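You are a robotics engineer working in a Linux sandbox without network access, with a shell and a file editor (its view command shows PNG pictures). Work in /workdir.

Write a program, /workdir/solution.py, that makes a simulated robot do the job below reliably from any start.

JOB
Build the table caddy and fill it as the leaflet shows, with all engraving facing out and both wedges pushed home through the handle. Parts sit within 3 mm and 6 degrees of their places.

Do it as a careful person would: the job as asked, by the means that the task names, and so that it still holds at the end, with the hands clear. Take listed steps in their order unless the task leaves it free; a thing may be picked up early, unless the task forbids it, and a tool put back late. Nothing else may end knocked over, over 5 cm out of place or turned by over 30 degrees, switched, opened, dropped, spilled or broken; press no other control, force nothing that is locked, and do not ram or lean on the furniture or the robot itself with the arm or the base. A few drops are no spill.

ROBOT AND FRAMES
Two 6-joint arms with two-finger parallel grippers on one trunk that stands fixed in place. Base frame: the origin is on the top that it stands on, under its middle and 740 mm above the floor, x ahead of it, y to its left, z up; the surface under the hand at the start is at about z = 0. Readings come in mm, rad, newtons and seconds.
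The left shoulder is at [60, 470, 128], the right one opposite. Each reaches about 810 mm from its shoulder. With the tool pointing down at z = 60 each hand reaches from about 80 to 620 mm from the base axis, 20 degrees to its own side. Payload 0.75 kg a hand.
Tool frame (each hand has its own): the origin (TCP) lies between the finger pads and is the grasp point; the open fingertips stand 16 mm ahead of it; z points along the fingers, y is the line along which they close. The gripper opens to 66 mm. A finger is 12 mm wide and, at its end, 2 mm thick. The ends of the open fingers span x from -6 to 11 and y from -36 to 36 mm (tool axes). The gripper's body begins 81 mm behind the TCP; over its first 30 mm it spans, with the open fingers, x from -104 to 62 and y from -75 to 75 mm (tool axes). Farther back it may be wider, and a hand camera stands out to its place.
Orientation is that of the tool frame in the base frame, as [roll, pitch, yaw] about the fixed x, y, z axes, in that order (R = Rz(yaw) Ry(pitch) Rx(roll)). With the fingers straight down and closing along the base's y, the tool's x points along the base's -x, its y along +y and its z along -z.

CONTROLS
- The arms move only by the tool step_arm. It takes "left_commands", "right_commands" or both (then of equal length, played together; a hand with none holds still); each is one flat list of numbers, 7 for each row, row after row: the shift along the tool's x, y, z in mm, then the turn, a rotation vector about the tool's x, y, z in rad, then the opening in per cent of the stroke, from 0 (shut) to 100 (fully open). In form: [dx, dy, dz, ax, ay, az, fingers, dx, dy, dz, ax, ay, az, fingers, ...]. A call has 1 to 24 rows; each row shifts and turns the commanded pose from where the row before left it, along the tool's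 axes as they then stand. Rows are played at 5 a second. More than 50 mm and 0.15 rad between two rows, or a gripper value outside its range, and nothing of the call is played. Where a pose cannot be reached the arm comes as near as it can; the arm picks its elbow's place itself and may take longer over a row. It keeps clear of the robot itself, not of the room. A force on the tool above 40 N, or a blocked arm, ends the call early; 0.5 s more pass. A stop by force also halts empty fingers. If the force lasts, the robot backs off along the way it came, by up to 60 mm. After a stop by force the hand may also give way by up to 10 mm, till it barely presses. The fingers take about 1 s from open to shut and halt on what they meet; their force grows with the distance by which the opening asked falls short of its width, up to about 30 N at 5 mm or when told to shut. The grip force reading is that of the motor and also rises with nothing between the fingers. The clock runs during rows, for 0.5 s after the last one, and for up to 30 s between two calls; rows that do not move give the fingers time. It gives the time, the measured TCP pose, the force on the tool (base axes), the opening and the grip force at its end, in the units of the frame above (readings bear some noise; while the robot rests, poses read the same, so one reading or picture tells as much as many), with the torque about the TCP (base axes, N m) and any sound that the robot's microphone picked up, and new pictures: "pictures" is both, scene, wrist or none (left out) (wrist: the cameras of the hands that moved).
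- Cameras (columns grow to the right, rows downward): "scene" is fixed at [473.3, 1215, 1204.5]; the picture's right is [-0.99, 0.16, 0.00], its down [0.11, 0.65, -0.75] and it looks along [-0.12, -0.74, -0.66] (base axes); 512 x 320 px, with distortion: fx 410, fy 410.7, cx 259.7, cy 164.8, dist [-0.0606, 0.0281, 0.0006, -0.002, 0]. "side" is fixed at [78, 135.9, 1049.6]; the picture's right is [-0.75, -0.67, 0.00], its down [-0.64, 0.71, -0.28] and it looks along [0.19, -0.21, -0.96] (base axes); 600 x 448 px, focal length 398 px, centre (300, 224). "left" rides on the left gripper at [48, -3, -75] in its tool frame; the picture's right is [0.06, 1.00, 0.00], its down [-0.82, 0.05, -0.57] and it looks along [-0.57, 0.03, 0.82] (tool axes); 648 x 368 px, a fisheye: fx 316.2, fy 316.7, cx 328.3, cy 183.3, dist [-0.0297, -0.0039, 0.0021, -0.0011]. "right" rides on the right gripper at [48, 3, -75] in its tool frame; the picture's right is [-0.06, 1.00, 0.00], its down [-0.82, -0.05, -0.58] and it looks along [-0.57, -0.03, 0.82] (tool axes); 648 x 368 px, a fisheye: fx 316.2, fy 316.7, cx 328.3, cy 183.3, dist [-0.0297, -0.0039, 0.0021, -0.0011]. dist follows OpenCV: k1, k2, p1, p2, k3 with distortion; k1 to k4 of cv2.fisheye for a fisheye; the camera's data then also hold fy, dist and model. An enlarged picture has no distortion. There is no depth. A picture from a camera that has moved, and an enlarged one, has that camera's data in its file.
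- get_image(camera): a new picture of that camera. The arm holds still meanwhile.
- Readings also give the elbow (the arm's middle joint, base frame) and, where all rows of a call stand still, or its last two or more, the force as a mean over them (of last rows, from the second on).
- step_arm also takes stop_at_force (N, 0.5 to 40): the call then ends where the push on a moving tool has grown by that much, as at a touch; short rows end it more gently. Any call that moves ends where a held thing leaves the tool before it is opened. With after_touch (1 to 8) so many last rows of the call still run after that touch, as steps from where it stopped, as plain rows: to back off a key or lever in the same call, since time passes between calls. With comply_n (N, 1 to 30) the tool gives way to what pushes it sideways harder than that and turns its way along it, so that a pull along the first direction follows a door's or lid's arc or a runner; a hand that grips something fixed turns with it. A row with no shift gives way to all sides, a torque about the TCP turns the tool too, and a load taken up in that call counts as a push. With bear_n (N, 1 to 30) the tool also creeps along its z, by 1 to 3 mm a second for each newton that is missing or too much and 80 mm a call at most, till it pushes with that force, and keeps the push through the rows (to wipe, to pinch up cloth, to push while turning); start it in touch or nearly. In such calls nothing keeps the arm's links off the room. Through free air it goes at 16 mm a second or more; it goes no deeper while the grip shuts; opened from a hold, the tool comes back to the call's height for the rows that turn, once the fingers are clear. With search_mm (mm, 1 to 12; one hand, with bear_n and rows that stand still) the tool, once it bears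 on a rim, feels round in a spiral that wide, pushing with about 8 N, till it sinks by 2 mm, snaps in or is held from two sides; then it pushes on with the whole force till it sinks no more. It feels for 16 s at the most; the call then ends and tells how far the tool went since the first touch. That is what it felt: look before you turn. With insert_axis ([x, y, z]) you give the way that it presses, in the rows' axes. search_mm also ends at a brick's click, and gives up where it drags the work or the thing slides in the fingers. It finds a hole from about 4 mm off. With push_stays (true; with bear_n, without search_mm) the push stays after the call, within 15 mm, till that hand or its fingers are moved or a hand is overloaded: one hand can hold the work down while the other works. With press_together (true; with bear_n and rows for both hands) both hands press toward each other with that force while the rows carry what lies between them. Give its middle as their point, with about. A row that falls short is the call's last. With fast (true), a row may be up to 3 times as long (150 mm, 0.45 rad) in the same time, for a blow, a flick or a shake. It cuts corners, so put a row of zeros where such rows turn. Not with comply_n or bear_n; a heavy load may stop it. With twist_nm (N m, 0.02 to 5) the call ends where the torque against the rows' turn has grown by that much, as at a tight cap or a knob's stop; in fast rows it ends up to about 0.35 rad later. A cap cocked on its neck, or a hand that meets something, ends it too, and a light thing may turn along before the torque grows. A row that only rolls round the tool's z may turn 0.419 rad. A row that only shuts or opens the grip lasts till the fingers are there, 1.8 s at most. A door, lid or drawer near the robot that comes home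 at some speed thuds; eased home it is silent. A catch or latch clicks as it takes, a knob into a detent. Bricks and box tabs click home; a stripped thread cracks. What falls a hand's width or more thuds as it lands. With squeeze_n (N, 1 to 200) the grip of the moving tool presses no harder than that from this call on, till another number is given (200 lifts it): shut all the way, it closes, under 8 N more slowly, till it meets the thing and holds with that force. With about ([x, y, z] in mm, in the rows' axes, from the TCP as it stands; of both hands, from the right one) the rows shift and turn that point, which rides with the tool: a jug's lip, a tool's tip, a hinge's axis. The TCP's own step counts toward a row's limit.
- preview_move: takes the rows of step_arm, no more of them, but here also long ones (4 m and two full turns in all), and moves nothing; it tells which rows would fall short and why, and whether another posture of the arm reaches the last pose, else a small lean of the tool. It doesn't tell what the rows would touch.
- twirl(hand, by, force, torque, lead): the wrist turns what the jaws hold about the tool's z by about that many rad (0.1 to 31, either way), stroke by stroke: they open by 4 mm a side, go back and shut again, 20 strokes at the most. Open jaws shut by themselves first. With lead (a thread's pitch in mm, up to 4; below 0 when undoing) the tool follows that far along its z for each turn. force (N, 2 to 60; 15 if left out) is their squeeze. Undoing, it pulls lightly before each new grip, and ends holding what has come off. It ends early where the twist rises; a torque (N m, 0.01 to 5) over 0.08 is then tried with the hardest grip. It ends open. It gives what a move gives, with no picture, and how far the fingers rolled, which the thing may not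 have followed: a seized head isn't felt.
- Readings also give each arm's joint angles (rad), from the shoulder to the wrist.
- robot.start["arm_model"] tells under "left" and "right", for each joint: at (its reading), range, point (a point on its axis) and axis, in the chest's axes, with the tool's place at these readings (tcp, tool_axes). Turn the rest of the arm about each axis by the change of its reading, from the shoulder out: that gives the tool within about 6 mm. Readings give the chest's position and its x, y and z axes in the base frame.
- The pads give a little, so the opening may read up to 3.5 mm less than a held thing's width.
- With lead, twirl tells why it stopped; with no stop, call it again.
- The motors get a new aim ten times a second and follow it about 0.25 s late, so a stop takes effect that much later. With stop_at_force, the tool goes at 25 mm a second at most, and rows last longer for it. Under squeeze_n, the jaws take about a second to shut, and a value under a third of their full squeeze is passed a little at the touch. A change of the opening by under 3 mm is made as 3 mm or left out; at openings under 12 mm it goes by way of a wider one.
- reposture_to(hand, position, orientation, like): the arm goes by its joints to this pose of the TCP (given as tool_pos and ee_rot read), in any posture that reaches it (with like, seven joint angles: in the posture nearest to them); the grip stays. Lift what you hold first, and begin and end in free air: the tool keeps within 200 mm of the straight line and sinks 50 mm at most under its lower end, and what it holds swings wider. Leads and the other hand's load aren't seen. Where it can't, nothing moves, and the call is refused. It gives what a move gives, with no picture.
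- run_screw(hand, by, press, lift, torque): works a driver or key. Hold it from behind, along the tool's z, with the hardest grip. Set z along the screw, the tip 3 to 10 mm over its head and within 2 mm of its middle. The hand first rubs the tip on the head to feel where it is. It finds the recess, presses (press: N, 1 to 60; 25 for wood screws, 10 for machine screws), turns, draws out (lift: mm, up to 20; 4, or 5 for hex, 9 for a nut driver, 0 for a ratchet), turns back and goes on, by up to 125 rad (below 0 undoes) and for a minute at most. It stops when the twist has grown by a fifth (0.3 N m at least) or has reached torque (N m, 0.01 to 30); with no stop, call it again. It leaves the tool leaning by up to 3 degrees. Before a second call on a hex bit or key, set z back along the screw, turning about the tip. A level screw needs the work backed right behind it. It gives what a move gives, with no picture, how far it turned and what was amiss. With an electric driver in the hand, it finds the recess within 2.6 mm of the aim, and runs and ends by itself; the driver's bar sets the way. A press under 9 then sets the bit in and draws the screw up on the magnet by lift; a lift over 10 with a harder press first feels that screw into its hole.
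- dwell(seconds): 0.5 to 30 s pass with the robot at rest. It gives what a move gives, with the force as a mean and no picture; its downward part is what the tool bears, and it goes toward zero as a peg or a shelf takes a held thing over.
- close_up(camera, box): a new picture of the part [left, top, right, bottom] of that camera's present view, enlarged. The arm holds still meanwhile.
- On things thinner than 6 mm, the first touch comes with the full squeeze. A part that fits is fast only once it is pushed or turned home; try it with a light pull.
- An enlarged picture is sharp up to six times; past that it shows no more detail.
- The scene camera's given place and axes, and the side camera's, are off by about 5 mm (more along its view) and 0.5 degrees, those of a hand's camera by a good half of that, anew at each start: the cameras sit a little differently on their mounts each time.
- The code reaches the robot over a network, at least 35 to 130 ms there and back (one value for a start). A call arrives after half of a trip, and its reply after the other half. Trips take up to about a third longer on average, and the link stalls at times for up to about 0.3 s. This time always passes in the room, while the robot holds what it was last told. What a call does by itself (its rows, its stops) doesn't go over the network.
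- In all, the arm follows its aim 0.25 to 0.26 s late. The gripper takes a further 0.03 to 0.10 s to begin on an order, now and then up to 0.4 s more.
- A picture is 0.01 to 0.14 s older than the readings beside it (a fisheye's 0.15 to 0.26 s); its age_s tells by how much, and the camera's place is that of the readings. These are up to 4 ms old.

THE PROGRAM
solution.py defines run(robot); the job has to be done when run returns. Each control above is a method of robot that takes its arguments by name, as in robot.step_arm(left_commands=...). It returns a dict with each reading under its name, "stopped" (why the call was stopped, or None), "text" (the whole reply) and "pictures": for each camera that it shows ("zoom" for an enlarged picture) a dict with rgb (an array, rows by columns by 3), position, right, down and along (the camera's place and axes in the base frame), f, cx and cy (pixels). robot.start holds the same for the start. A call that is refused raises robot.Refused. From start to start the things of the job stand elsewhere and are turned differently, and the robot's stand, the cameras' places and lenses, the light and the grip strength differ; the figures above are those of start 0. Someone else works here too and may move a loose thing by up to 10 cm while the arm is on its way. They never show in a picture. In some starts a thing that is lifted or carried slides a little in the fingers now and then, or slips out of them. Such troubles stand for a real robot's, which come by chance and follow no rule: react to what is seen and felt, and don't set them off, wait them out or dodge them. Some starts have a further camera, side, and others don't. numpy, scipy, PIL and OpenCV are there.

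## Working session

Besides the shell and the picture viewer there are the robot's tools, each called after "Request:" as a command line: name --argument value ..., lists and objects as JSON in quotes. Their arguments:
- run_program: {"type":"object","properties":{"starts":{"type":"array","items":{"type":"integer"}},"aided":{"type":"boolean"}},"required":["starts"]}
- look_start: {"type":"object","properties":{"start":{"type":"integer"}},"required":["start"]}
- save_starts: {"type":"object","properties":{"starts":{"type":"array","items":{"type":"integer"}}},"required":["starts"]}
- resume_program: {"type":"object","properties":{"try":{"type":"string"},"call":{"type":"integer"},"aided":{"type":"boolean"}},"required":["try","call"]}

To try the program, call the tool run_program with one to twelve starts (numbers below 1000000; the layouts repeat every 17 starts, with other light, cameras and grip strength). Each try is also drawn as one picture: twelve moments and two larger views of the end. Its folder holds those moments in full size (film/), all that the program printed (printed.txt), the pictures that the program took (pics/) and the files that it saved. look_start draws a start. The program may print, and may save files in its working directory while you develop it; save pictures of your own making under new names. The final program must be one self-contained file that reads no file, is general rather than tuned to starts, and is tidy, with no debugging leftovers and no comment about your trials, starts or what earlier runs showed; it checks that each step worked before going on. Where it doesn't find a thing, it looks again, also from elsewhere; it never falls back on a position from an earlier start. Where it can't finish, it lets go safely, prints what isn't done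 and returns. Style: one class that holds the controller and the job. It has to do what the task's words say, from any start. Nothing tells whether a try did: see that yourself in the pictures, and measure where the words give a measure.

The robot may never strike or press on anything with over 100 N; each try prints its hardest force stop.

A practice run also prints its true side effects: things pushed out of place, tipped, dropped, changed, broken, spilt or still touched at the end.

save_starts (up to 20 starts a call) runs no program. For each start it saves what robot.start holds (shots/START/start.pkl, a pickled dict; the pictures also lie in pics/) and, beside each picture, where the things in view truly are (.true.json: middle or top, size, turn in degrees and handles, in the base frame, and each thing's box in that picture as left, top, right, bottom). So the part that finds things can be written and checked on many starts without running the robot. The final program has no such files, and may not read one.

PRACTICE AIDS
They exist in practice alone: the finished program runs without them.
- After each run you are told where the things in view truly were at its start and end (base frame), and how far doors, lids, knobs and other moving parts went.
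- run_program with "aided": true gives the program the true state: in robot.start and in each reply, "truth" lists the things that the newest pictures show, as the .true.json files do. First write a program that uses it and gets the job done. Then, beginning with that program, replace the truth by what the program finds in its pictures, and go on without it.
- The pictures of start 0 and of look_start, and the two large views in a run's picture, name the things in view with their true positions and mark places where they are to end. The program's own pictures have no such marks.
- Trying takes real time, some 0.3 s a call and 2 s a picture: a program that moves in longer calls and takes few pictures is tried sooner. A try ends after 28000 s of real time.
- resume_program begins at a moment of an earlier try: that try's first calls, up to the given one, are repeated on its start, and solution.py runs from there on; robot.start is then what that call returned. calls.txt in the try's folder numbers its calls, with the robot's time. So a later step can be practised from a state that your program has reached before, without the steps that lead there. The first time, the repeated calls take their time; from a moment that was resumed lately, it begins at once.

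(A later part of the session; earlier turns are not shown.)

```bash
cd /workdir && cat src/e_motion.py src/c_pictures.py
```

```text
    # ------------------------------------------------------------ planning

    def motor_joints(self, hand, q):
        """The readings at which the joints truly stand at q."""
        frames, errors = arm_frames(hand, q), self.state[self.slots[hand]]
        return q - errors[:6] - errors[6:] * joint_loads(frames, joint_twists(frames))

    def reach(self, hand, T):
        """The joint angles for a tool pose, or None where it is out of reach."""
        q = arm_joints(hand, T)
        motor = q - self.state[self.slots[hand]][:6]
        return q if q[2] > JOINT_LOW[2] and (motor > JOINT_LOW).all() and (motor < JOINT_HIGH).all() else None

    def carried(self, by):
        """The things that go along with a hand or with another thing."""
        own = [name for name, thing in self.things.items() if thing.shape and thing.parent == by]
        return own + [name for other in own for name in self.carried(other)]

    def scene(self, ignore):
        """The (pose, solids) pairs of all that stands on the table."""
        return STAND + [(self.where(name), thing.shape.solids)
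                        for name, thing in self.things.items() if thing.shape and name not in ignore]

    def obstacles(self, hand, ignore=(), other_arm=True):
        """Everything that this arm must keep off."""
        scene = gather(TABLE + self.scene([*ignore, *self.carried(hand)])
                       + [(np.eye(4), [zone]) for zone in self.unexplored.values()])
        if other_arm:
            scene.planes = np.vstack([scene.planes, gather(self.arm(OTHER[hand])).planes - [0, 0, 0, ARM_MARGIN]])
        return scene

    def body(self, hand):
        """The gripper in the tool's frame, with what it holds."""
        return gather(gripper(np.eye(4), self.reply[hand + "_opening"])
                      + [(self.relative(name, hand), SHAPES[name].solids) for name in self.carried(hand)])

    def clearance(self, hand, q, body, scene):
        frames = arm_frames(hand, q)
        cloud = np.vstack([apply(frames[6], body.points), apply(frames[1], UPPER_ARM[0].points),
                           apply(frames[2], LOWER_ARM[0].points)])
        around = apply(inv(frames[6]), scene.points)
        around = around[((around > body.points.min(0) - 30) & (around < body.points.max(0) + 30)).all(1)]
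        return min(distances(scene.planes, cloud).min(), distances(body.planes, around).min(initial=np.inf))

    def room_at(self, hand, T, body, scene):
        q = self.reach(hand, T)
        return -np.inf if q is None else self.clearance(hand, q, body, scene)

    def raised(self, hand, T, rise):
        """Joint angles for a pose higher up, drawn in towards the shoulder as far as that takes."""
        inward = unit((SHOULDER[hand] - T[:3, 3]) * [1, 1, 0])
        for draw in (0, 25, 50, 90, 140):
            q = self.reach(hand, shift(*(inward * draw + [0, 0, rise])) @ T)
            if q is not None:
                return q
        return None

    def route(self, hand, goal, margin=MARGIN):
        """Joint angles along a free way to a tool pose, or None."""
        here, start, end = self.where(hand), self.true_joints(hand), self.reach(hand, goal)
        body, scene = self.body(hand), self.obstacles(hand)
        if end is None or self.clearance(hand, end, body, scene) < 0:
            return None
        ends = [(q, self.clearance(hand, q, body, scene) - 2) for q in (start, end)]

        def free(q):
            need = min(margin, *(room + 0.15 * np.abs((q - other) * LEVERS).max() for other, room in ends))
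            return self.clearance(hand, q, body, scene) >= need

        def between(a, b):
            return np.linspace(a, b, int(np.abs((b - a) * LEVERS).max() / 12) + 2)[1:]

        def passable(a, b):
            steps = between(a, b)
            return all(free(q) for k in (3, 1, 4, 2, 0) for q in steps[k::5])

        if passable(start, end):
            return [start, *between(start, end)]
        nodes = [self.raised(hand, T, rise) for T in (here, goal) for rise in (30, 60, 110, 180)]
        nodes += [self.reach(hand, T @ shift(z=-back)) for T in (here, goal) for back in (30, 70, 130)]
        nodes = [q for q in nodes + [self.reach(hand, PARKED[hand]), (start + end) / 2] if q is not None]
        for a, b in self.random.integers(len(nodes), size=(70, 2)):
            q = (nodes[a] + nodes[b]) / 2 + self.random.normal(size=6) * [0.25, 0.2, 0.2, 0.2, 0.2, 0.4]
            nodes.append(np.clip(q, JOINT_LOW + 0.1, JOINT_HIGH - 0.1))
        nodes = np.array([start, end] + list(filter(free, nodes)))
        lengths, sound = np.linalg.norm((nodes[:, None] - nodes) * LEVERS, axis=2) + 30, set()
        for _ in range(400):
            before, chain = dijkstra(lengths, indices=1, return_predecessors=True)[1], [0]
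            if before[0] < 0:
                return None
            while chain[-1] != 1:
                chain.append(before[chain[-1]])
            for a, b in zip(chain, chain[1:]):
                if (a, b) not in sound and not passable(nodes[a], nodes[b]):
                    lengths[a, b] = lengths[b, a] = np.inf
                    break
                sound.add((a, b))
            else:
                return [start] + [q for a, b in zip(chain, chain[1:]) for q in between(nodes[a], nodes[b])]
        return None

    # ------------------------------------------------------------ moving

    def command(self, hand, T):
        """The pose to command for the tool to be truly at T."""
        q = arm_joints(hand, T @ inv(screw(self.state[self.slots[hand + " play"]])))
        return arm_frames(hand, self.motor_joints(hand, q))[-1]

    def play(self, hand, aims, rest=0, **options):
        """Commands poses one after the other, then rests for some rows."""
        rows, last = [], self.aim[hand]
        for aim in aims:
            step = gap(last, aim)
            count = int(max(np.linalg.norm(step[:3]) / 48, np.linalg.norm(step[3:]) / 0.145)) + 1
            rows += [blend(last, aim, (k + 1) / count) for k in range(count)]
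            last = aim
        rows += [last] * rest
        for k in range(0, len(rows), 24):
            numbers = []
            for aim in rows[k:k + 24]:
                step = gap(self.aim[hand], aim)
                step = np.r_[step[:3].round(1), step[3:].round(4)]
                numbers += [*step.tolist(), float(100 * self.opening[hand] / STROKE)]
                self.aim[hand] = self.aim[hand] @ pose(rot(step[3:]), step[:3])
            self.take(self.robot.step_arm(**{hand + "_commands": numbers}, **options))
            if "short" in self.reply["text"]:
                self.adrift.add(hand)
            if self.reply["stopped"] or span(self.aim[hand], self.read[hand]) > 60:
                self.aim[hand] = self.read[hand]
                self.adrift.add(hand)
                raise RuntimeError(f"the {hand} arm was stopped: {self.reply['stopped']}")
            if any(self.carried(either) and not self.holds(either) for either in HANDS):
                raise RuntimeError("a thing has left the fingers")

    def realign(self, hand):
        """Rows go on from the robot's own aim, which a stop or a release may shift. This sets it anew."""
        T = self.aim[hand]
        try:
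            self.take(self.robot.reposture_to(
                hand=hand, position=T[:3, 3].tolist(), like=list(self.reply[hand + "_joint angles"]),
                orientation=Rotation.from_matrix(T[:3, :3]).as_euler("xyz").tolist()))
            self.adrift.discard(hand)
        except self.robot.Refused:
            self.adrift.add(hand)

    def travel(self, hand, goal, rest=2, path=None):
        """Moves the tool to a pose through free air."""
        for margin in (MARGIN, MARGIN / 2, MARGIN / 2, MARGIN / 3):
            path = path or self.route(hand, goal, margin)
        if path is None:
            raise RuntimeError(f"no free way for the {hand} arm")
        if hand in self.adrift:
            self.realign(hand)
        self.trim[hand] = np.zeros(6)
        poses = [arm_frames(hand, q)[-1] for q in path]
        steps = [gap(A, B) for A, B in zip(poses, poses[1:])]
        times = np.cumsum([0] + [max(np.linalg.norm(s[:3]) / 40, np.linalg.norm(s[3:]) / 0.13) for s in steps])
        count = int(times[-1] * 1.15) + 2
        phase = np.arange(1, count + 1) / count
        moments = (phase - 0.1 * np.sin(2 * np.pi * phase)) * times[-1]
        joints = np.array([np.interp(moments, times, column) for column in np.transpose(path)]).T
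        self.play(hand, [self.command(hand, arm_frames(hand, q)[-1]) for q in joints], rest)
        if hand in self.adrift or span(self.aim[hand], self.read[hand]) > 25:
            self.realign(hand)
        self.open_wide(hand)

    def open_wide(self, hand):
        """Takes empty fingers out of the camera's view, if they have the room."""
        if self.opening[hand] < STROKE and not self.carried(hand) and self.clearance(
                hand, self.true_joints(hand), empty_gripper(STROKE), self.obstacles(hand)) > 8:
            self.grip(hand, STROKE, 3, squeeze_n=200)

    def park(self, hand):
        if span(self.where(hand), PARKED[hand]) > 60:
            self.travel(hand, PARKED[hand], 0)

    def trimmed(self, hand, T):
        """The joint angles to command so that the tool, held back by friction, comes to rest at T."""
        return arm_joints(hand, self.command(hand, T)) + self.trim[hand]

    def slide(self, hand, goal, pace=10.0, rest=0, **options):
        """Moves the tool straight to a pose."""
        start, end = self.aim[hand], arm_frames(hand, self.trimmed(hand, goal))[-1]
        count = int(span(start, end) / pace) + 1
        self.play(hand, [blend(start, end, (k + 1) / count) for k in range(count)], rest, **options)

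    def ease(self, hand, goal, strain=7.0):
        """Moves the tool to a pose bit by bit, and gives up where it is held back by more than the strain."""
        start, end = self.aim[hand], arm_frames(hand, self.trimmed(hand, goal))[-1]
        way, count = unit((end - start)[:3, 3]), int(span(start, end) / 7) + 1
        strain += (end - self.command(hand, goal))[:3, 3] @ way
        for k in range(count):
            self.play(hand, [blend(start, end, (k + share) / count) for share in (0.5, 1)], k == count - 1)
            if (self.aim[hand] - self.read[hand])[:3, 3] @ way > strain:
                return False
        return True

    def run_in(self, hand, goal, back):
        """Backs off and comes in again. Every joint comes from afar, so its friction acts the same each time."""
        start = arm_joints(hand, shift(*back) @ goal) - arm_joints(hand, goal)
        start = np.where(np.abs(start) > np.abs(RUN_UP) / 2, np.sign(start), np.sign(RUN_UP)) * np.maximum(
            np.abs(start), np.abs(RUN_UP))
        start[1] = min(start[1], RUN_UP[1])
        q = self.trimmed(hand, goal)
        self.play(hand, [arm_frames(hand, q + start * share)[-1]
                         for share in (0.35, 0.7, 1, 1, 0.8, 0.6, 0.4, 0.2, 0)], 2)

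    def miss(self, hand, goal, back, points):
        """How far points of the tool's frame lie from where they should. Along the way back it counts less."""
        errors = apply(self.where(hand), points) - apply(goal, points)
        along = errors @ unit(back)
        return max(np.linalg.norm(errors - np.outer(along, unit(back)), axis=1).max(), np.abs(along).max() / 3)

    def settle(self, hand, goal, back, points, tolerance, runs=5):
        """Runs in to a pose again and again, each time aiming off by what the run before missed."""
        for run in range(runs):
            tried = self.trim[hand].any()
            target = goal if tried else shift(*10 * unit(back)) @ goal
            self.run_in(hand, target, back)
            miss = self.miss(hand, target, back, points)
            if tried and miss < tolerance * (1 + 0.1 * run):
                break
            self.correct(hand, target, 0.4 if tried and miss < 3 else 1)

    def correct(self, hand, goal, share):
        """Aims off by a share of what the tool now misses."""
        error = arm_joints(hand, goal) - arm_joints(hand, self.where(hand))
        self.trim[hand] = np.clip(self.trim[hand] + share * error, -3 * DEG, 3 * DEG)

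    def dipped(self, hand, T, point, depth):
        """A tool pose after the shoulder alone has lowered a point of the tool's frame."""
        q = arm_joints(hand, T)
        q[1] += depth / np.linalg.norm((apply(T, point) - SHOULDER[hand])[:2])
        return arm_frames(hand, q)[-1] @ inv(arm_frames(hand, arm_joints(hand, T))[-1]) @ T

    def grip(self, hand, opening, rows=3, **options):
        self.opening[hand] = opening
        self.play(hand, [], rows, **options)

    # ------------------------------------------------------------ looking

    def viewpoint(self, hand, target, bearing, tilt, distance, roll):
        """The tool pose from which the hand's camera has a point ahead of the fingers."""
        sight = pose(None, target) @ turn("z", bearing) @ turn("y", -tilt) @ turn("z", roll) @ DOWN
        return sight @ shift(z=-distance) @ turn("y", 20) @ shift(*-self.mount[hand][:3, 3])

    def watch(self, hand, points, bearing, tilt, distance, roll=0.0, ignore=()):
        """Brings a hand's camera to where it has a clear view of some points, near the view asked for."""
        target, wish = (points.min(0) + points.max(0)) / 2, np.array([bearing, tilt, distance, roll])
        body, scene = self.body(hand), self.obstacles(hand)
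        screens = gather(self.scene([*ignore, *self.carried(hand)]) + self.arm(OTHER[hand])).planes
        sparse, choices = points[::len(points) // 40 + 1], []
        for k in range(160):
            change = self.random.normal(size=4) * k / 80
            T = self.viewpoint(hand, target, *(wish + change * [25, 12, 40, 35]))
            if self.room_at(hand, T, body, scene) > MARGIN:
                hidden = blocked(screens, apply(T, self.mount[hand][:3, 3]), sparse, -1.0).mean()
                choices.append((np.linalg.norm(change) + 6 * hidden, k, T))
            if choices and min(choices)[0] < k / 60:
                break
        for _, _, T in sorted(choices)[:3]:
            path = self.route(hand, T)
            if path:
                self.travel(hand, T, 3, path)
                return True
        return False

    def look(self, hand, names, points=None, rough=False):
        return self.match(self.snap(hand, points), names, rough)

# ---------------------------------------------------------------- pictures

def camera_pose(picture):
    axes = np.array([picture["right"], picture["down"], picture["along"]], float).T
    return pose(Rotation.from_matrix(axes).as_matrix(), picture["position"])


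def make_lens(picture):
    return Record(focal=np.array([picture["f"], picture.get("fy", picture["f"])]),
                  centre=np.array([picture["cx"], picture["cy"]]) - 0.5, size=np.array(picture["rgb"].shape[1::-1]),
                  fisheye=picture["dist"] if picture.get("model") == "fisheye" else None)


def make_view(picture, hand):
    rgb = picture["rgb"].astype(np.float32)
    rgb, linear = (cv2.GaussianBlur(image, (0, 0), 0.7) for image in (rgb, (rgb / 255) ** 2.2))
    return Record(hand=hand, rgb=rgb, linear=linear, edges={}, **vars(make_lens(picture)))


def project(view, points):
    """Pixels of points given in the camera's frame."""
    x, y, z = points[..., 0], points[..., 1], points[..., 2]
    if view.fisheye is None:
        scale = 1 / np.maximum(z, 1e-3)
    else:
        radius = np.hypot(x, y) + 1e-9
        angle, k = np.arctan2(radius, z), view.fisheye
        square = np.minimum(angle * angle, 2.0)
        scale = angle * (1 + square * (k[0] + square * (k[1] + square * (k[2] + square * k[3])))) / radius
    return np.stack([x * scale, y * scale], -1) * view.focal + view.centre


def in_frame(view, pixels, border=4):
    within = ((pixels > border) & (pixels < view.size - 1 - border)).all(-1)
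    if view.fisheye is not None:
        within &= np.linalg.norm(pixels - view.centre, axis=-1) < 315
    return within


def sample(image, pixels):
    grid = pixels.astype(np.float32)
    return cv2.remap(image, grid[..., 0], grid[..., 1], cv2.INTER_LINEAR, borderMode=cv2.BORDER_REPLICATE)


def woodiness(rgb):
    return rgb @ np.float32([0.55, 0.5, -0.8])


def edge_lines(view, points, tangents, outward):
    """Edge points in the camera's frame: their pixels, outward normals, and shift along these per mm."""
    pixels = project(view, points)
    slope = np.stack([(project(view, points + step) - pixels) * 100 for step in np.eye(3) / 100], -1)
    along = np.einsum("nij,nj->ni", slope, tangents)
    normals = unit(np.c_[along[:, 1], -along[:, 0]])
    gradients = np.einsum("ni,nij->nj", normals, slope)
    sign = np.where((gradients * outward).sum(1) < 0, -1, 1)[:, None]
    return pixels, normals * sign, gradients * sign


def seek_edges(view, pixels, normals, kinds, reach):
    """How far along its normal each edge lies in the picture, and how clear it is (0 to 1)."""
    steps = np.arange(-reach - 1.5, reach + 1.6, 0.5)
    rgb = sample(view.rgb, pixels[:, None] + steps[:, None] * normals[:, None])
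    wood, light = woodiness(rgb), rgb.mean(2)
    kinds = kinds[:, None]
    change = np.where(kinds == RIM_ON_GROUND, light[:, 2:] - light[:, :-2], wood[:, :-2] - wood[:, 2:])
    if (kinds >= BODY).any():
        change = np.where(kinds >= BODY, np.linalg.norm(rgb[:, 2:] - rgb[:, :-2], axis=2) * 0.7, change)
    middle, steps = change[:, 1:-1], steps[2:-2]
    contrast = np.minimum(middle / (light[:, 2:-2] + 25), 0.2)
    peak = (middle >= change[:, :-2]) & (middle > change[:, 2:]) & (middle > 3)
    score = np.where(peak, contrast, 0) * np.exp(-(steps / reach) ** 2)
    rows, best = np.arange(len(pixels)), score.argmax(1)
    offsets, fine = steps[best], np.arange(-2.5, 2.6, 0.5)
    for _ in range(2):
        linear = sample(view.linear, pixels[:, None] + (offsets[:, None] + fine)[..., None] * normals[:, None])
        rise = np.einsum("nkc,nc->nk", linear[:, 2:] - linear[:, :-2], linear[:, -2] - linear[:, 1])
        weights = np.maximum(rise, 0) ** 2 + 1e-20
        offsets = offsets + weights @ fine[1:-1] / weights.sum(1)
    return offsets, np.where(score[rows, best] > 0, np.clip(contrast[rows, best] / 0.08, 0, 1), 0)


def sight_noise(middle):
    """The covariance of the error that one picture makes in a thing's twist: most of it is in depth."""
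    sight = unit(middle)
    frame = adjoint(pose(rot(np.cross((0, 0, 1), sight)), middle))
    return frame @ np.diag(SIGHT ** 2) @ frame.T


def edge_sectors(view, tint=None):
    """At each pixel where a tint, or else wood, ends: the direction in which it does, in 16ths of a turn."""
    level = np.log(view.rgb + 12) @ np.float32(tint) if tint else np.log(np.maximum(woodiness(view.rgb), 0) + 25)
    gx, gy = (cv2.Sobel(level, cv2.CV_32F, *d) for d in ((1, 0), (0, 1)))
    found = cv2.Canny((gx * 500).astype(np.int16), (gy * 500).astype(np.int16), 120, 240, L2gradient=True) > 0
    return np.where(found, np.arctan2(-gy, -gx) * 8 / np.pi, np.nan)


def edge_distances(sectors):
    """For 16 directions, each pixel's distance to an edge of that direction."""
    found, maps = np.isfinite(sectors), np.empty((16, *sectors.shape), np.float16)
    for k in range(16):
        free = np.ones(found.shape, np.uint8)
        free[found] = np.abs((sectors[found] - k + 8) % 16 - 8) > 0.9
        maps[k] = np.minimum(cv2.distanceTransform(free, cv2.DIST_L2, 3), 99)
    return maps


def sight_lines(view):
    """The direction that each cell of 8 by 8 pixels of a fisheye picture sees, in the camera's frame."""
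    cells = np.stack(np.meshgrid(np.arange(4, view.size[0], 8), np.arange(4, view.size[1], 8)), -1)
    bent = (cells - view.centre) / view.focal
    radius = np.linalg.norm(bent, axis=2, keepdims=True)
    angle = radius / (1 + view.fisheye[0] * radius ** 2)
    return np.dstack([unit(bent) * np.sin(angle), np.cos(angle)]), in_frame(view, cells, 0)


def make_scan(view, camera, arms, known):
    """A whole picture made ready for searching: its colours less the table's, and its edges off some known points."""
    rays, framed = sight_lines(view)
    rays, eye = rays @ camera[:3, :3].T, camera[:3, 3]
    ends = eye + rays * eye[2] / np.maximum(-rays[..., 2:], 0.2)
    free = framed & ~blocked(arms, eye, ends.reshape(-1, 3), 2.0).reshape(framed.shape)
    tones = np.log(view.rgb + 6) @ np.float32([[1, 0, 0], [-1, 1, 1], [0, -1, 0]])
    ground = tones[4::8, 4::8][free & (np.abs(ends[..., :2] - [280, 0]) < [240, 560]).all(-1)]
    warmth = ground[:, 0] + ground[:, 1]
    table = np.median(ground[warmth <= np.quantile(warmth, 0.3)], axis=0)
    pixels, explained = project(view, apply(inv(camera), known)).round().astype(int), np.zeros(tones.shape[:2])
    explained[tuple(pixels[in_frame(view, pixels)].T[::-1])] = 1
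    sectors = np.where(cv2.dilate(explained, np.ones((5, 5))), np.nan, edge_sectors(view))
    return Record(camera=camera, ends=ends, free=free, tones=tones - table, sectors=sectors, focal=view.focal,
                  centre=view.centre, size=view.size, fisheye=view.fisheye)


def evidence(scan, colour, screens):
    """For each pixel, 1 where it has the colour, 0 where it hasn't, and -1 where a known thing hides the table."""
    hidden = blocked(screens, scan.camera[:3, 3], scan.ends.reshape(-1, 3), 1.0).reshape(scan.free.shape)
    hidden = np.kron(hidden | ~scan.free, np.ones((8, 8), bool))
    marks = np.where(hidden, -1, ((scan.tones > colour[0]) & (scan.tones < colour[1])).all(-1))
    marks[[0, -1]] = marks[:, [0, -1]] = -1
    return marks.astype(np.int8)


def likeness(shape, stance, places, scans, marks):
    """How well the scans show a thing at each of some places (x, y and heading), from 0 to 1."""
    R = Rotation.from_rotvec(places[:, 2:] * Z).as_matrix()
    origins, R = R @ stance[:3, 3] + places * [1, 1, 0], R @ stance[:3, :3]
    probes, split = np.vstack([shape.covered, shape.beside]), [0, len(shape.covered)]
    hits, seen = np.zeros((2, len(places), 2))
    for scan, image in zip(scans, marks):
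        sights, axes = origins - scan.camera[:3, 3], R.copy()
        if shape.profile:
            axes[..., 1] = unit(np.cross(sights, R[..., 2]))
            axes[..., 0] = np.cross(axes[..., 1], R[..., 2])
        points = (probes @ axes.transpose(0, 2, 1) + sights[:, None]) @ scan.camera[:3, :3]
        pixels = np.clip(project(scan, points.astype(np.float32)) + 0.5, 0, scan.size - 1).astype(np.int16)
        values = image[pixels[..., 1], pixels[..., 0]]
        weights = np.minimum(400 / np.linalg.norm(sights, axis=1, keepdims=True), 1) ** 4
        hits += weights * np.add.reduceat(values > 0, split, axis=1, dtype=int)
        seen += weights * np.add.reduceat(values >= 0, split, axis=1, dtype=int)
    doubt = 0.15 * np.array([len(shape.covered), len(shape.beside)])
    return hits[:, 0] / (seen + doubt)[:, 0] * ((seen - hits) / (seen + doubt))[:, 1] ** 2


def outline_gains(shape, R, middles, scan, maps, depths, limit):
    """For poses of a plate, how much more of its outline a scan shows than it belies: lengthwise and crosswise."""
    every = len(shape.points) // 50 + 1
    P, N = (shape.points[::every] - shape.middle).astype(np.float32), shape.normals[::every].astype(np.float32)
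    axes = (R.transpose(0, 2, 1) @ scan.camera[:3, :3]).astype(np.float32)
    origins = apply(inv(scan.camera), middles).astype(np.float32)[:, None]
    eye = -origins @ axes.transpose(0, 2, 1)
    side = np.sign(eye[..., 2])
    points = P @ axes + origins + side[..., None] * axes[:, 2:] * shape.thick / 2
    pixels = project(scan, points)
    along = project(scan, points + np.cross(Z, N).astype(np.float32) @ axes) - pixels
    sectors = np.round(np.arctan2(along[..., 1], along[..., 0]) * 8 / np.pi + 4 * side).astype(int) % 16
    x, y = np.moveaxis(np.clip(pixels + 0.5, 0, scan.size - 1).astype(int), 2, 0)
    seen = in_frame(scan, pixels) & (depths[y // 8, x // 8] > np.linalg.norm(points, axis=2) - 10)
    weights = seen * np.minimum(3 * np.abs(unit(eye)[..., 2]), 1) * np.where(((eye - P) * N).sum(2) > 0, 1, 0.5)
    shares = np.square(N[:, :2]) / np.square(N[:, :2]).sum(0)
    return (weights * (0.7 - np.minimum(maps[sectors, y, x].astype(np.float32) / limit, 1))) @ shares
```

```bash
cd /workdir && cat src/d_estimate.py
```

```text
class CaddyJob:
    """The controller of both arms, and the job that it does."""

    def __init__(self, robot):
        self.robot = robot
        self.random = np.random.default_rng(0)
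        self.things, self.slots = {}, {}
        self.state, self.cov = np.zeros(0), np.zeros((0, 0))
        self.read, self.anchor, self.joints, self.loads, self.mount, self.lens = {}, {}, {}, {}, {}, {}
        self.opening, self.grasp, self.source, self.snags = {hand: STROKE for hand in HANDS}, {}, None, []
        self.trim = {hand: np.zeros(6) for hand in HANDS}
        self.adrift, self.missing, self.scans, self.unexplored = set(), set(), [], dict(UNEXPLORED)
        for hand in HANDS:
            self.reserve(hand, [2.2 * DEG] * 6 + [0, 0.6 * DEG, 0.8 * DEG, 4 * DEG, 4 * DEG, 0])
            self.state[self.slots[hand]][6:] = np.array([0, 1, 0.6, 6, 6, 0]) * DEG
            self.reserve(hand + " play", PLAY)
        self.take(robot.start)
        self.aim = dict(self.read)
        for hand in HANDS:
            self.mount[hand] = inv(self.read[hand]) @ camera_pose(robot.start["pictures"][hand])
            self.lens[hand] = make_lens(robot.start["pictures"][hand])
            self.put(hand + " camera", self.mount[hand], spread(3, 3, 3, 0.3, 0.3, 0.3), hand)

    # ------------------------------------------------------------ the estimate

    def reserve(self, name, doubt):
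        """Gives a name its own part of the state, or starts that part afresh."""
        if name not in self.slots:
            self.slots[name] = slice(len(self.state), len(self.state) + len(doubt))
            self.state, self.cov = np.pad(self.state, (0, len(doubt))), np.pad(self.cov, (0, len(doubt)))
        part = self.slots[name]
        self.state[part] = self.cov[part] = self.cov[:, part] = 0
        self.cov[part, part] = np.diag(np.square(doubt))

    def put(self, name, T, doubt, parent=None):
        """Takes a thing to be at T in its parent's frame, give or take the doubt."""
        self.things[name] = Record(pose=T, parent=parent, shape=SHAPES.get(name))
        self.reserve(name, doubt)

    def relative(self, name, frame):
        return inv(self.where(frame)) @ self.where(name)

    def loosen(self, name, doubt, frame=None):
        """Adds to the doubt about a thing. The doubt is given in some frame, or else in its own."""
        root = np.diag(doubt) if frame is None else adjoint(inv(self.where(name)) @ frame) * doubt
        self.cov[self.slots[name], self.slots[name]] += root @ root.T

    def unsettle(self, name, share=1.0):
        """Allows for a thing having slid without notice: in the fingers, in its slot, or on the table."""
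        parent = self.things[name].parent
        if parent in HANDS:
            self.loosen(name, share * spread(4, 0.2, 5, 1.5, 4, 0.6), self.where(parent) @ shift(z=TIP - 8))
        elif parent and SHAPES[name].flat and name != "deck":
            self.loosen(name, share * spread(1, 2, 0.5, 2, 0.3, 1))
        else:
            doubt = spread(0.7, 0.7, 2, 1, 1, 0.3) if parent else spread(5, 5, 0, 0, 0, 2)
            self.loosen(name, share * doubt, shift(*self.where(name)[:3, 3]))

    def take(self, reply):
        """Notes a reply's readings."""
        self.reply = reply
        for hand in HANDS:
            R = Rotation.from_euler("xyz", reply[hand + "_ee_rot"]).as_matrix()
            self.note(hand, pose(R, reply[hand + "_tool_pos"]))

    def note(self, hand, T, least=40.0):
        """Notes a tool's reading. What the calibration leaves unexplained fades as the arm moves."""
        moved = span(self.anchor.setdefault(hand, T), T)
        if moved > least:
            keep, part, self.anchor[hand] = min(np.exp(-moved / 200), 0.97), self.slots[hand + " play"], T
            self.state[part] *= keep
            self.cov[part] *= keep
            self.cov[:, part] *= keep
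            self.loosen(hand + " play", PLAY * np.sqrt(1 - keep ** 2))
        self.read[hand], self.joints[hand] = T, arm_joints(hand, T)
        frames = arm_frames(hand, self.joints[hand])
        self.loads[hand] = joint_loads(frames, joint_twists(frames))

    def true_joints(self, hand, state=None):
        errors = (self.state if state is None else state)[self.slots[hand]]
        return self.joints[hand] + errors[:6] + errors[6:] * self.loads[hand]

    def where(self, name, state=None):
        """The pose of a thing, or of a hand's tool."""
        state = self.state if state is None else state
        if name in HANDS:
            return arm_frames(name, self.true_joints(name, state))[-1] @ screw(state[self.slots[name + " play"]])
        thing = self.things[name]
        T = thing.pose @ screw(state[self.slots[name]])
        return self.where(thing.parent, state) @ T if thing.parent else T

    def sway(self, name, state):
        """How a thing's twist about the base's origin depends on the state."""
        if name in HANDS:
            slope, own = np.zeros((6, len(state))), name + " play"
            twists = joint_twists(arm_frames(name, self.true_joints(name, state)))
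            slope[:, self.slots[name]] = np.hstack([twists, twists * self.loads[name]])
        else:
            parent, own = self.things[name].parent, name
            slope = self.sway(parent, state) if parent else np.zeros((6, len(state)))
        slope[:, self.slots[own]] = adjoint(self.where(name, state))
        return slope

    def arm(self, hand, state=None):
        """The (pose, solids) pairs of an arm, the fingers first."""
        return (gripper(self.where(hand, state), self.reply[hand + "_opening"])
                + links(hand, self.true_joints(hand, state)))

    def visible_edges(self, view, names, state):
        """For each thing, the edges that nothing hides, in the thing's own frame."""
        camera = self.where(view.hand + " camera", state)
        eye, shown = camera[:3, 3], {}
        poses = {name: self.where(name, state) for name, thing in self.things.items() if thing.shape}
        shapes = {name: self.things[name].shape for name in poses}
        arms = [placed(*part) for part in self.arm(view.hand, state)[:2] + self.arm(OTHER[view.hand], state)]
        for name in names:
            shape, T = shapes[name], poses[name]
            edges = (plate_edges if shape.flat else round_edges)(shape, apply(inv(T), eye))
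            points = apply(T, edges[0])
            local = apply(inv(camera), points)
            keep = np.flatnonzero((local[:, 2] > 20) & (points[:, 2] > -20) & in_frame(view, project(view, local)))
            solids = arms + [placed(poses[n], s.solids) for n, s in shapes.items() if n != name and not s.flat]
            if len(keep):
                keep = keep[~blocked(np.vstack(solids), eye, points[keep], 1.0)]
            if len(keep) and "racks" in poses:
                beyond = points[keep] + 3 * (points[keep] - eye)
                backed = blocked(placed(poses["racks"], shapes["racks"].solids), eye, beyond, 1.0)
                keep = keep[~backed | (edges[3][keep] != FACE_ON_GROUND)]
            for other, plate_shape in shapes.items():
                if other != name and plate_shape.flat and len(keep):
                    sight = plate_shape, apply(inv(poses[other]), eye), apply(inv(poses[other]), points[keep])
                    before, behind = plate_cuts(*sight, 0.5)
                    lost = before | behind & (edges[3][keep] == FACE_ON_GROUND)
                    if name == "pepper":  # It is as dark as a plate's holes and rims.
                        lost |= plate_cuts(*sight, 25)[1] & ~plate_cuts(*sight, -2)[1]
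                    keep = keep[~lost]
            if len(keep) >= 8:
                shown[name] = [column[keep] for column in edges]
        return shown

    def relate(self, view, shown, state):
        """The edges in the camera's frame, and how the things' twists there depend on the state."""
        camera = view.hand + " camera"
        back, own = inv(self.where(camera, state)), self.sway(camera, state)
        points, tangents, outward, slopes = [], [], [], []
        for name, (P, T, N, _) in shown.items():
            D = back @ self.where(name, state)
            points.append(apply(D, P))
            tangents.append(T @ D[:3, :3].T)
            outward.append(N @ D[:3, :3].T)
            slopes.append(adjoint(back) @ (self.sway(name, state) - own))
        owner = np.repeat(np.arange(len(shown)), [len(P) for P in points])
        kinds = np.concatenate([edges[3] for edges in shown.values()])
        return np.vstack(points), np.vstack(tangents), np.vstack(outward), kinds, owner, np.vstack(slopes)

    def rough_fit(self, view, names):
        """The likely state whose outlines lie nearest to the picture's edges, found by sampling."""
        shown = self.visible_edges(view, names, self.state)
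        if not shown:
            return self.state
        points, tangents, outward, kinds, owner, slopes = self.relate(view, shown, self.state)
        usable = [np.flatnonzero((owner == k) & np.isin(kinds, (FACE_ON_RIM, FACE_ON_GROUND, BODY)))
                  for k in range(len(shown))]
        tints = [TINTS.get(name) if len(index) > 12 else None for name, index in zip(shown, usable)]
        usable = [index if len(index) > 12 else np.flatnonzero((owner == k) & (kinds != RIM_ON_GROUND))
                  for k, index in enumerate(usable)]
        total = sum(map(len, usable))
        if total < 8:
            return self.state
        pick = np.concatenate([index[::min(total // 120, len(index) // 25) + 1] for index in usable])
        view.edges.update({tint: edge_distances(edge_sectors(view, tint)) for tint in set(tints) - set(view.edges)})
        maps = np.vstack(list(view.edges.values()))
        points, owner = points[pick], owner[pick]
        normals = edge_lines(view, points, tangents[pick], outward[pick])[1]
        sectors = np.round(np.arctan2(normals[:, 1], normals[:, 0]) * 8 / np.pi).astype(int) % 16
        sectors += 16 * np.array([list(view.edges).index(tint) for tint in tints])[owner]
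        values, vectors = np.linalg.eigh(slopes @ self.cov @ slopes.T)
        basis = self.cov @ slopes.T @ vectors / np.sqrt(np.maximum(values, 1e-12))
        twists = (slopes @ basis).reshape(len(shown), 6, -1)[owner]
        moves = (twists[:, :3] + np.cross(twists[:, 3:], points[:, :, None], axis=1)).astype(np.float32)
        draws = self.random.normal(size=(3000, basis.shape[1])) * np.linspace(0, 1.4, 3000)[:, None] ** 0.5
        for limit in np.array([14, 10, 7, 5, 3]) * max(1, view.focal[0] / 450):
            moved = points.astype(np.float32) + np.moveaxis(moves @ draws.T.astype(np.float32), 2, 0)
            index = np.clip(project(view, moved) + 0.5, 0, view.size - 1).astype(int)
            cost = np.minimum(maps[sectors, index[..., 1], index[..., 0]].astype(float) / limit, 1).mean(1)
            elite = draws[np.argsort(cost + 0.002 * np.square(draws).sum(1))[:20]]
            parents = elite[self.random.integers(0, [[6], [20], [20]], (3, 800))]
            draws = np.vstack([elite, parents[0] + 0.6 * (parents[1] - parents[2])
                               + 0.01 * limit * self.random.normal(size=parents[0].shape)])
        return self.state + basis @ elite[0]

    def fit(self, view, names, rough=False):
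        """Fits outlines to a picture. Gives the new state and covariance, and the share of edges found."""
        state = self.rough_fit(view, names) if rough else self.state
        first, slack = 7 * max(1, view.focal[0] / 450), {}
        for step, reach in enumerate((first, first * 0.7, first * 0.5, 2.5, 2.5)):
            if step % 2 == 0:
                shown = self.visible_edges(view, names, state)
                if not shown:
                    return Record(state=self.state, cov=self.cov, found=0, share={}, count={})
            points, tangents, outward, kinds, owner, slopes = self.relate(view, shown, state)
            extra = np.array([slack.get(name, np.zeros(6)) for name in shown])
            points = points + extra[owner, :3] + np.cross(extra[owner, 3:], points)
            pixels, normals, gradients = edge_lines(view, points, tangents, outward)
            offsets, clarity = seek_edges(view, pixels, normals, kinds, reach)
            rows = np.zeros((len(points), len(slopes)))
            rows[np.arange(len(points))[:, None], 6 * owner[:, None] + np.arange(6)] = np.c_[
                gradients, np.cross(points, gradients)]
            scale = np.linalg.norm(gradients, axis=1)
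            trust = clarity * TRUST[kinds] / (0.3 + 0.08 * scale ** 2)
            noise = block_diag(*(sight_noise(points[owner == k].mean(0)) for k in range(len(shown))))
            link = self.cov @ slopes.T
            prior, done, misses = slopes @ link + noise, slopes @ (state - self.state) + extra.ravel(), offsets
            for _ in range(4):
                weights = trust / (1 + (misses / (0.3 * reach + 0.1 * scale)) ** 2) ** 2
                information = rows.T @ (rows * weights[:, None])
                gain = np.linalg.inv(np.eye(len(slopes)) + information @ prior)
                pull = gain @ (rows.T @ (weights * offsets) + information @ done)
                misses = offsets - rows @ (prior @ pull - done)
            state, slack = self.state + link @ pull, dict(zip(shown, (noise @ pull).reshape(-1, 6)))
        cov = self.cov - link @ gain @ information @ link.T
        found = (clarity > 0.3) & (np.abs(misses) < 0.8 + np.where(kinds < BODY, 0.25, 0.55) * scale)
        return Record(state=state, cov=(cov + cov.T) / 2, found=found.sum(),
                      share={n: np.average(found[owner == k], weights=TRUST[kinds][owner == k])
                             for k, n in enumerate(shown)},
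                      count={n: len(edges[0]) for n, edges in shown.items()})

    def snap(self, hand, points=None):
        """A picture from a hand's camera: the whole of it, or enlarged around some points."""
        if points is None:
            picture = self.robot.get_image(camera=hand)["pictures"][hand]
        else:
            whole = self.lens[hand]
            pixels = np.clip(project(whole, apply(inv(self.where(hand + " camera")), points)), 0, whole.size)
            low, high = pixels.min(0), pixels.max(0)
            half = np.clip((high - low).max() / 2 + 10, 60, whole.size[1] / 2)
            middle = np.clip((low + high) / 2, half, whole.size - half)
            box = np.r_[middle - half, middle + half].tolist()
            picture = self.robot.close_up(camera=hand, box=box)["pictures"]["zoom"]
        self.note(hand, camera_pose(picture) @ inv(self.mount[hand]), 0.4)
        self.note(OTHER[hand], self.read[OTHER[hand]], 0.4)
        return make_view(picture, hand)

    def match(self, view, names, rough=False):
        """Takes in what a picture shows of some things. Gives those that it shows, and notes those missing."""
        names = [name for name in dict.fromkeys(names) if name in self.things]
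        fit = self.fit(view, names, rough)
        for name in sorted(fit.share, key=lambda name: (self.things[name].parent not in (None, *HANDS), -fit.count[name])):
            if fit.share.get(name, 1) < 0.78 and fit.count[name] > 25:
                before = self.cov.copy()
                self.unsettle(name)
                again = self.fit(view, names, True)
                if again.share.get(name, 0) > max(fit.share[name] + 0.12, 0.6) and again.found > fit.found:
                    fit, rough = again, True
                else:
                    self.cov = before
        self.missing = {name for name, share in fit.share.items() if share < 0.45 and fit.count[name] > 60}
        while min(fit.share.values(), default=1) < 0.55:
            names.remove(min(fit.share, key=fit.share.get))
            fit = self.fit(view, names, rough)
        self.state, self.cov, self.missing = fit.state, fit.cov, self.missing - set(fit.share)
        return set(fit.share)

    def outline(self, *names):
        """Points all round some things."""
        return np.vstack([apply(self.where(name), s.points) for name in names for s in SHAPES[name].solids])
```

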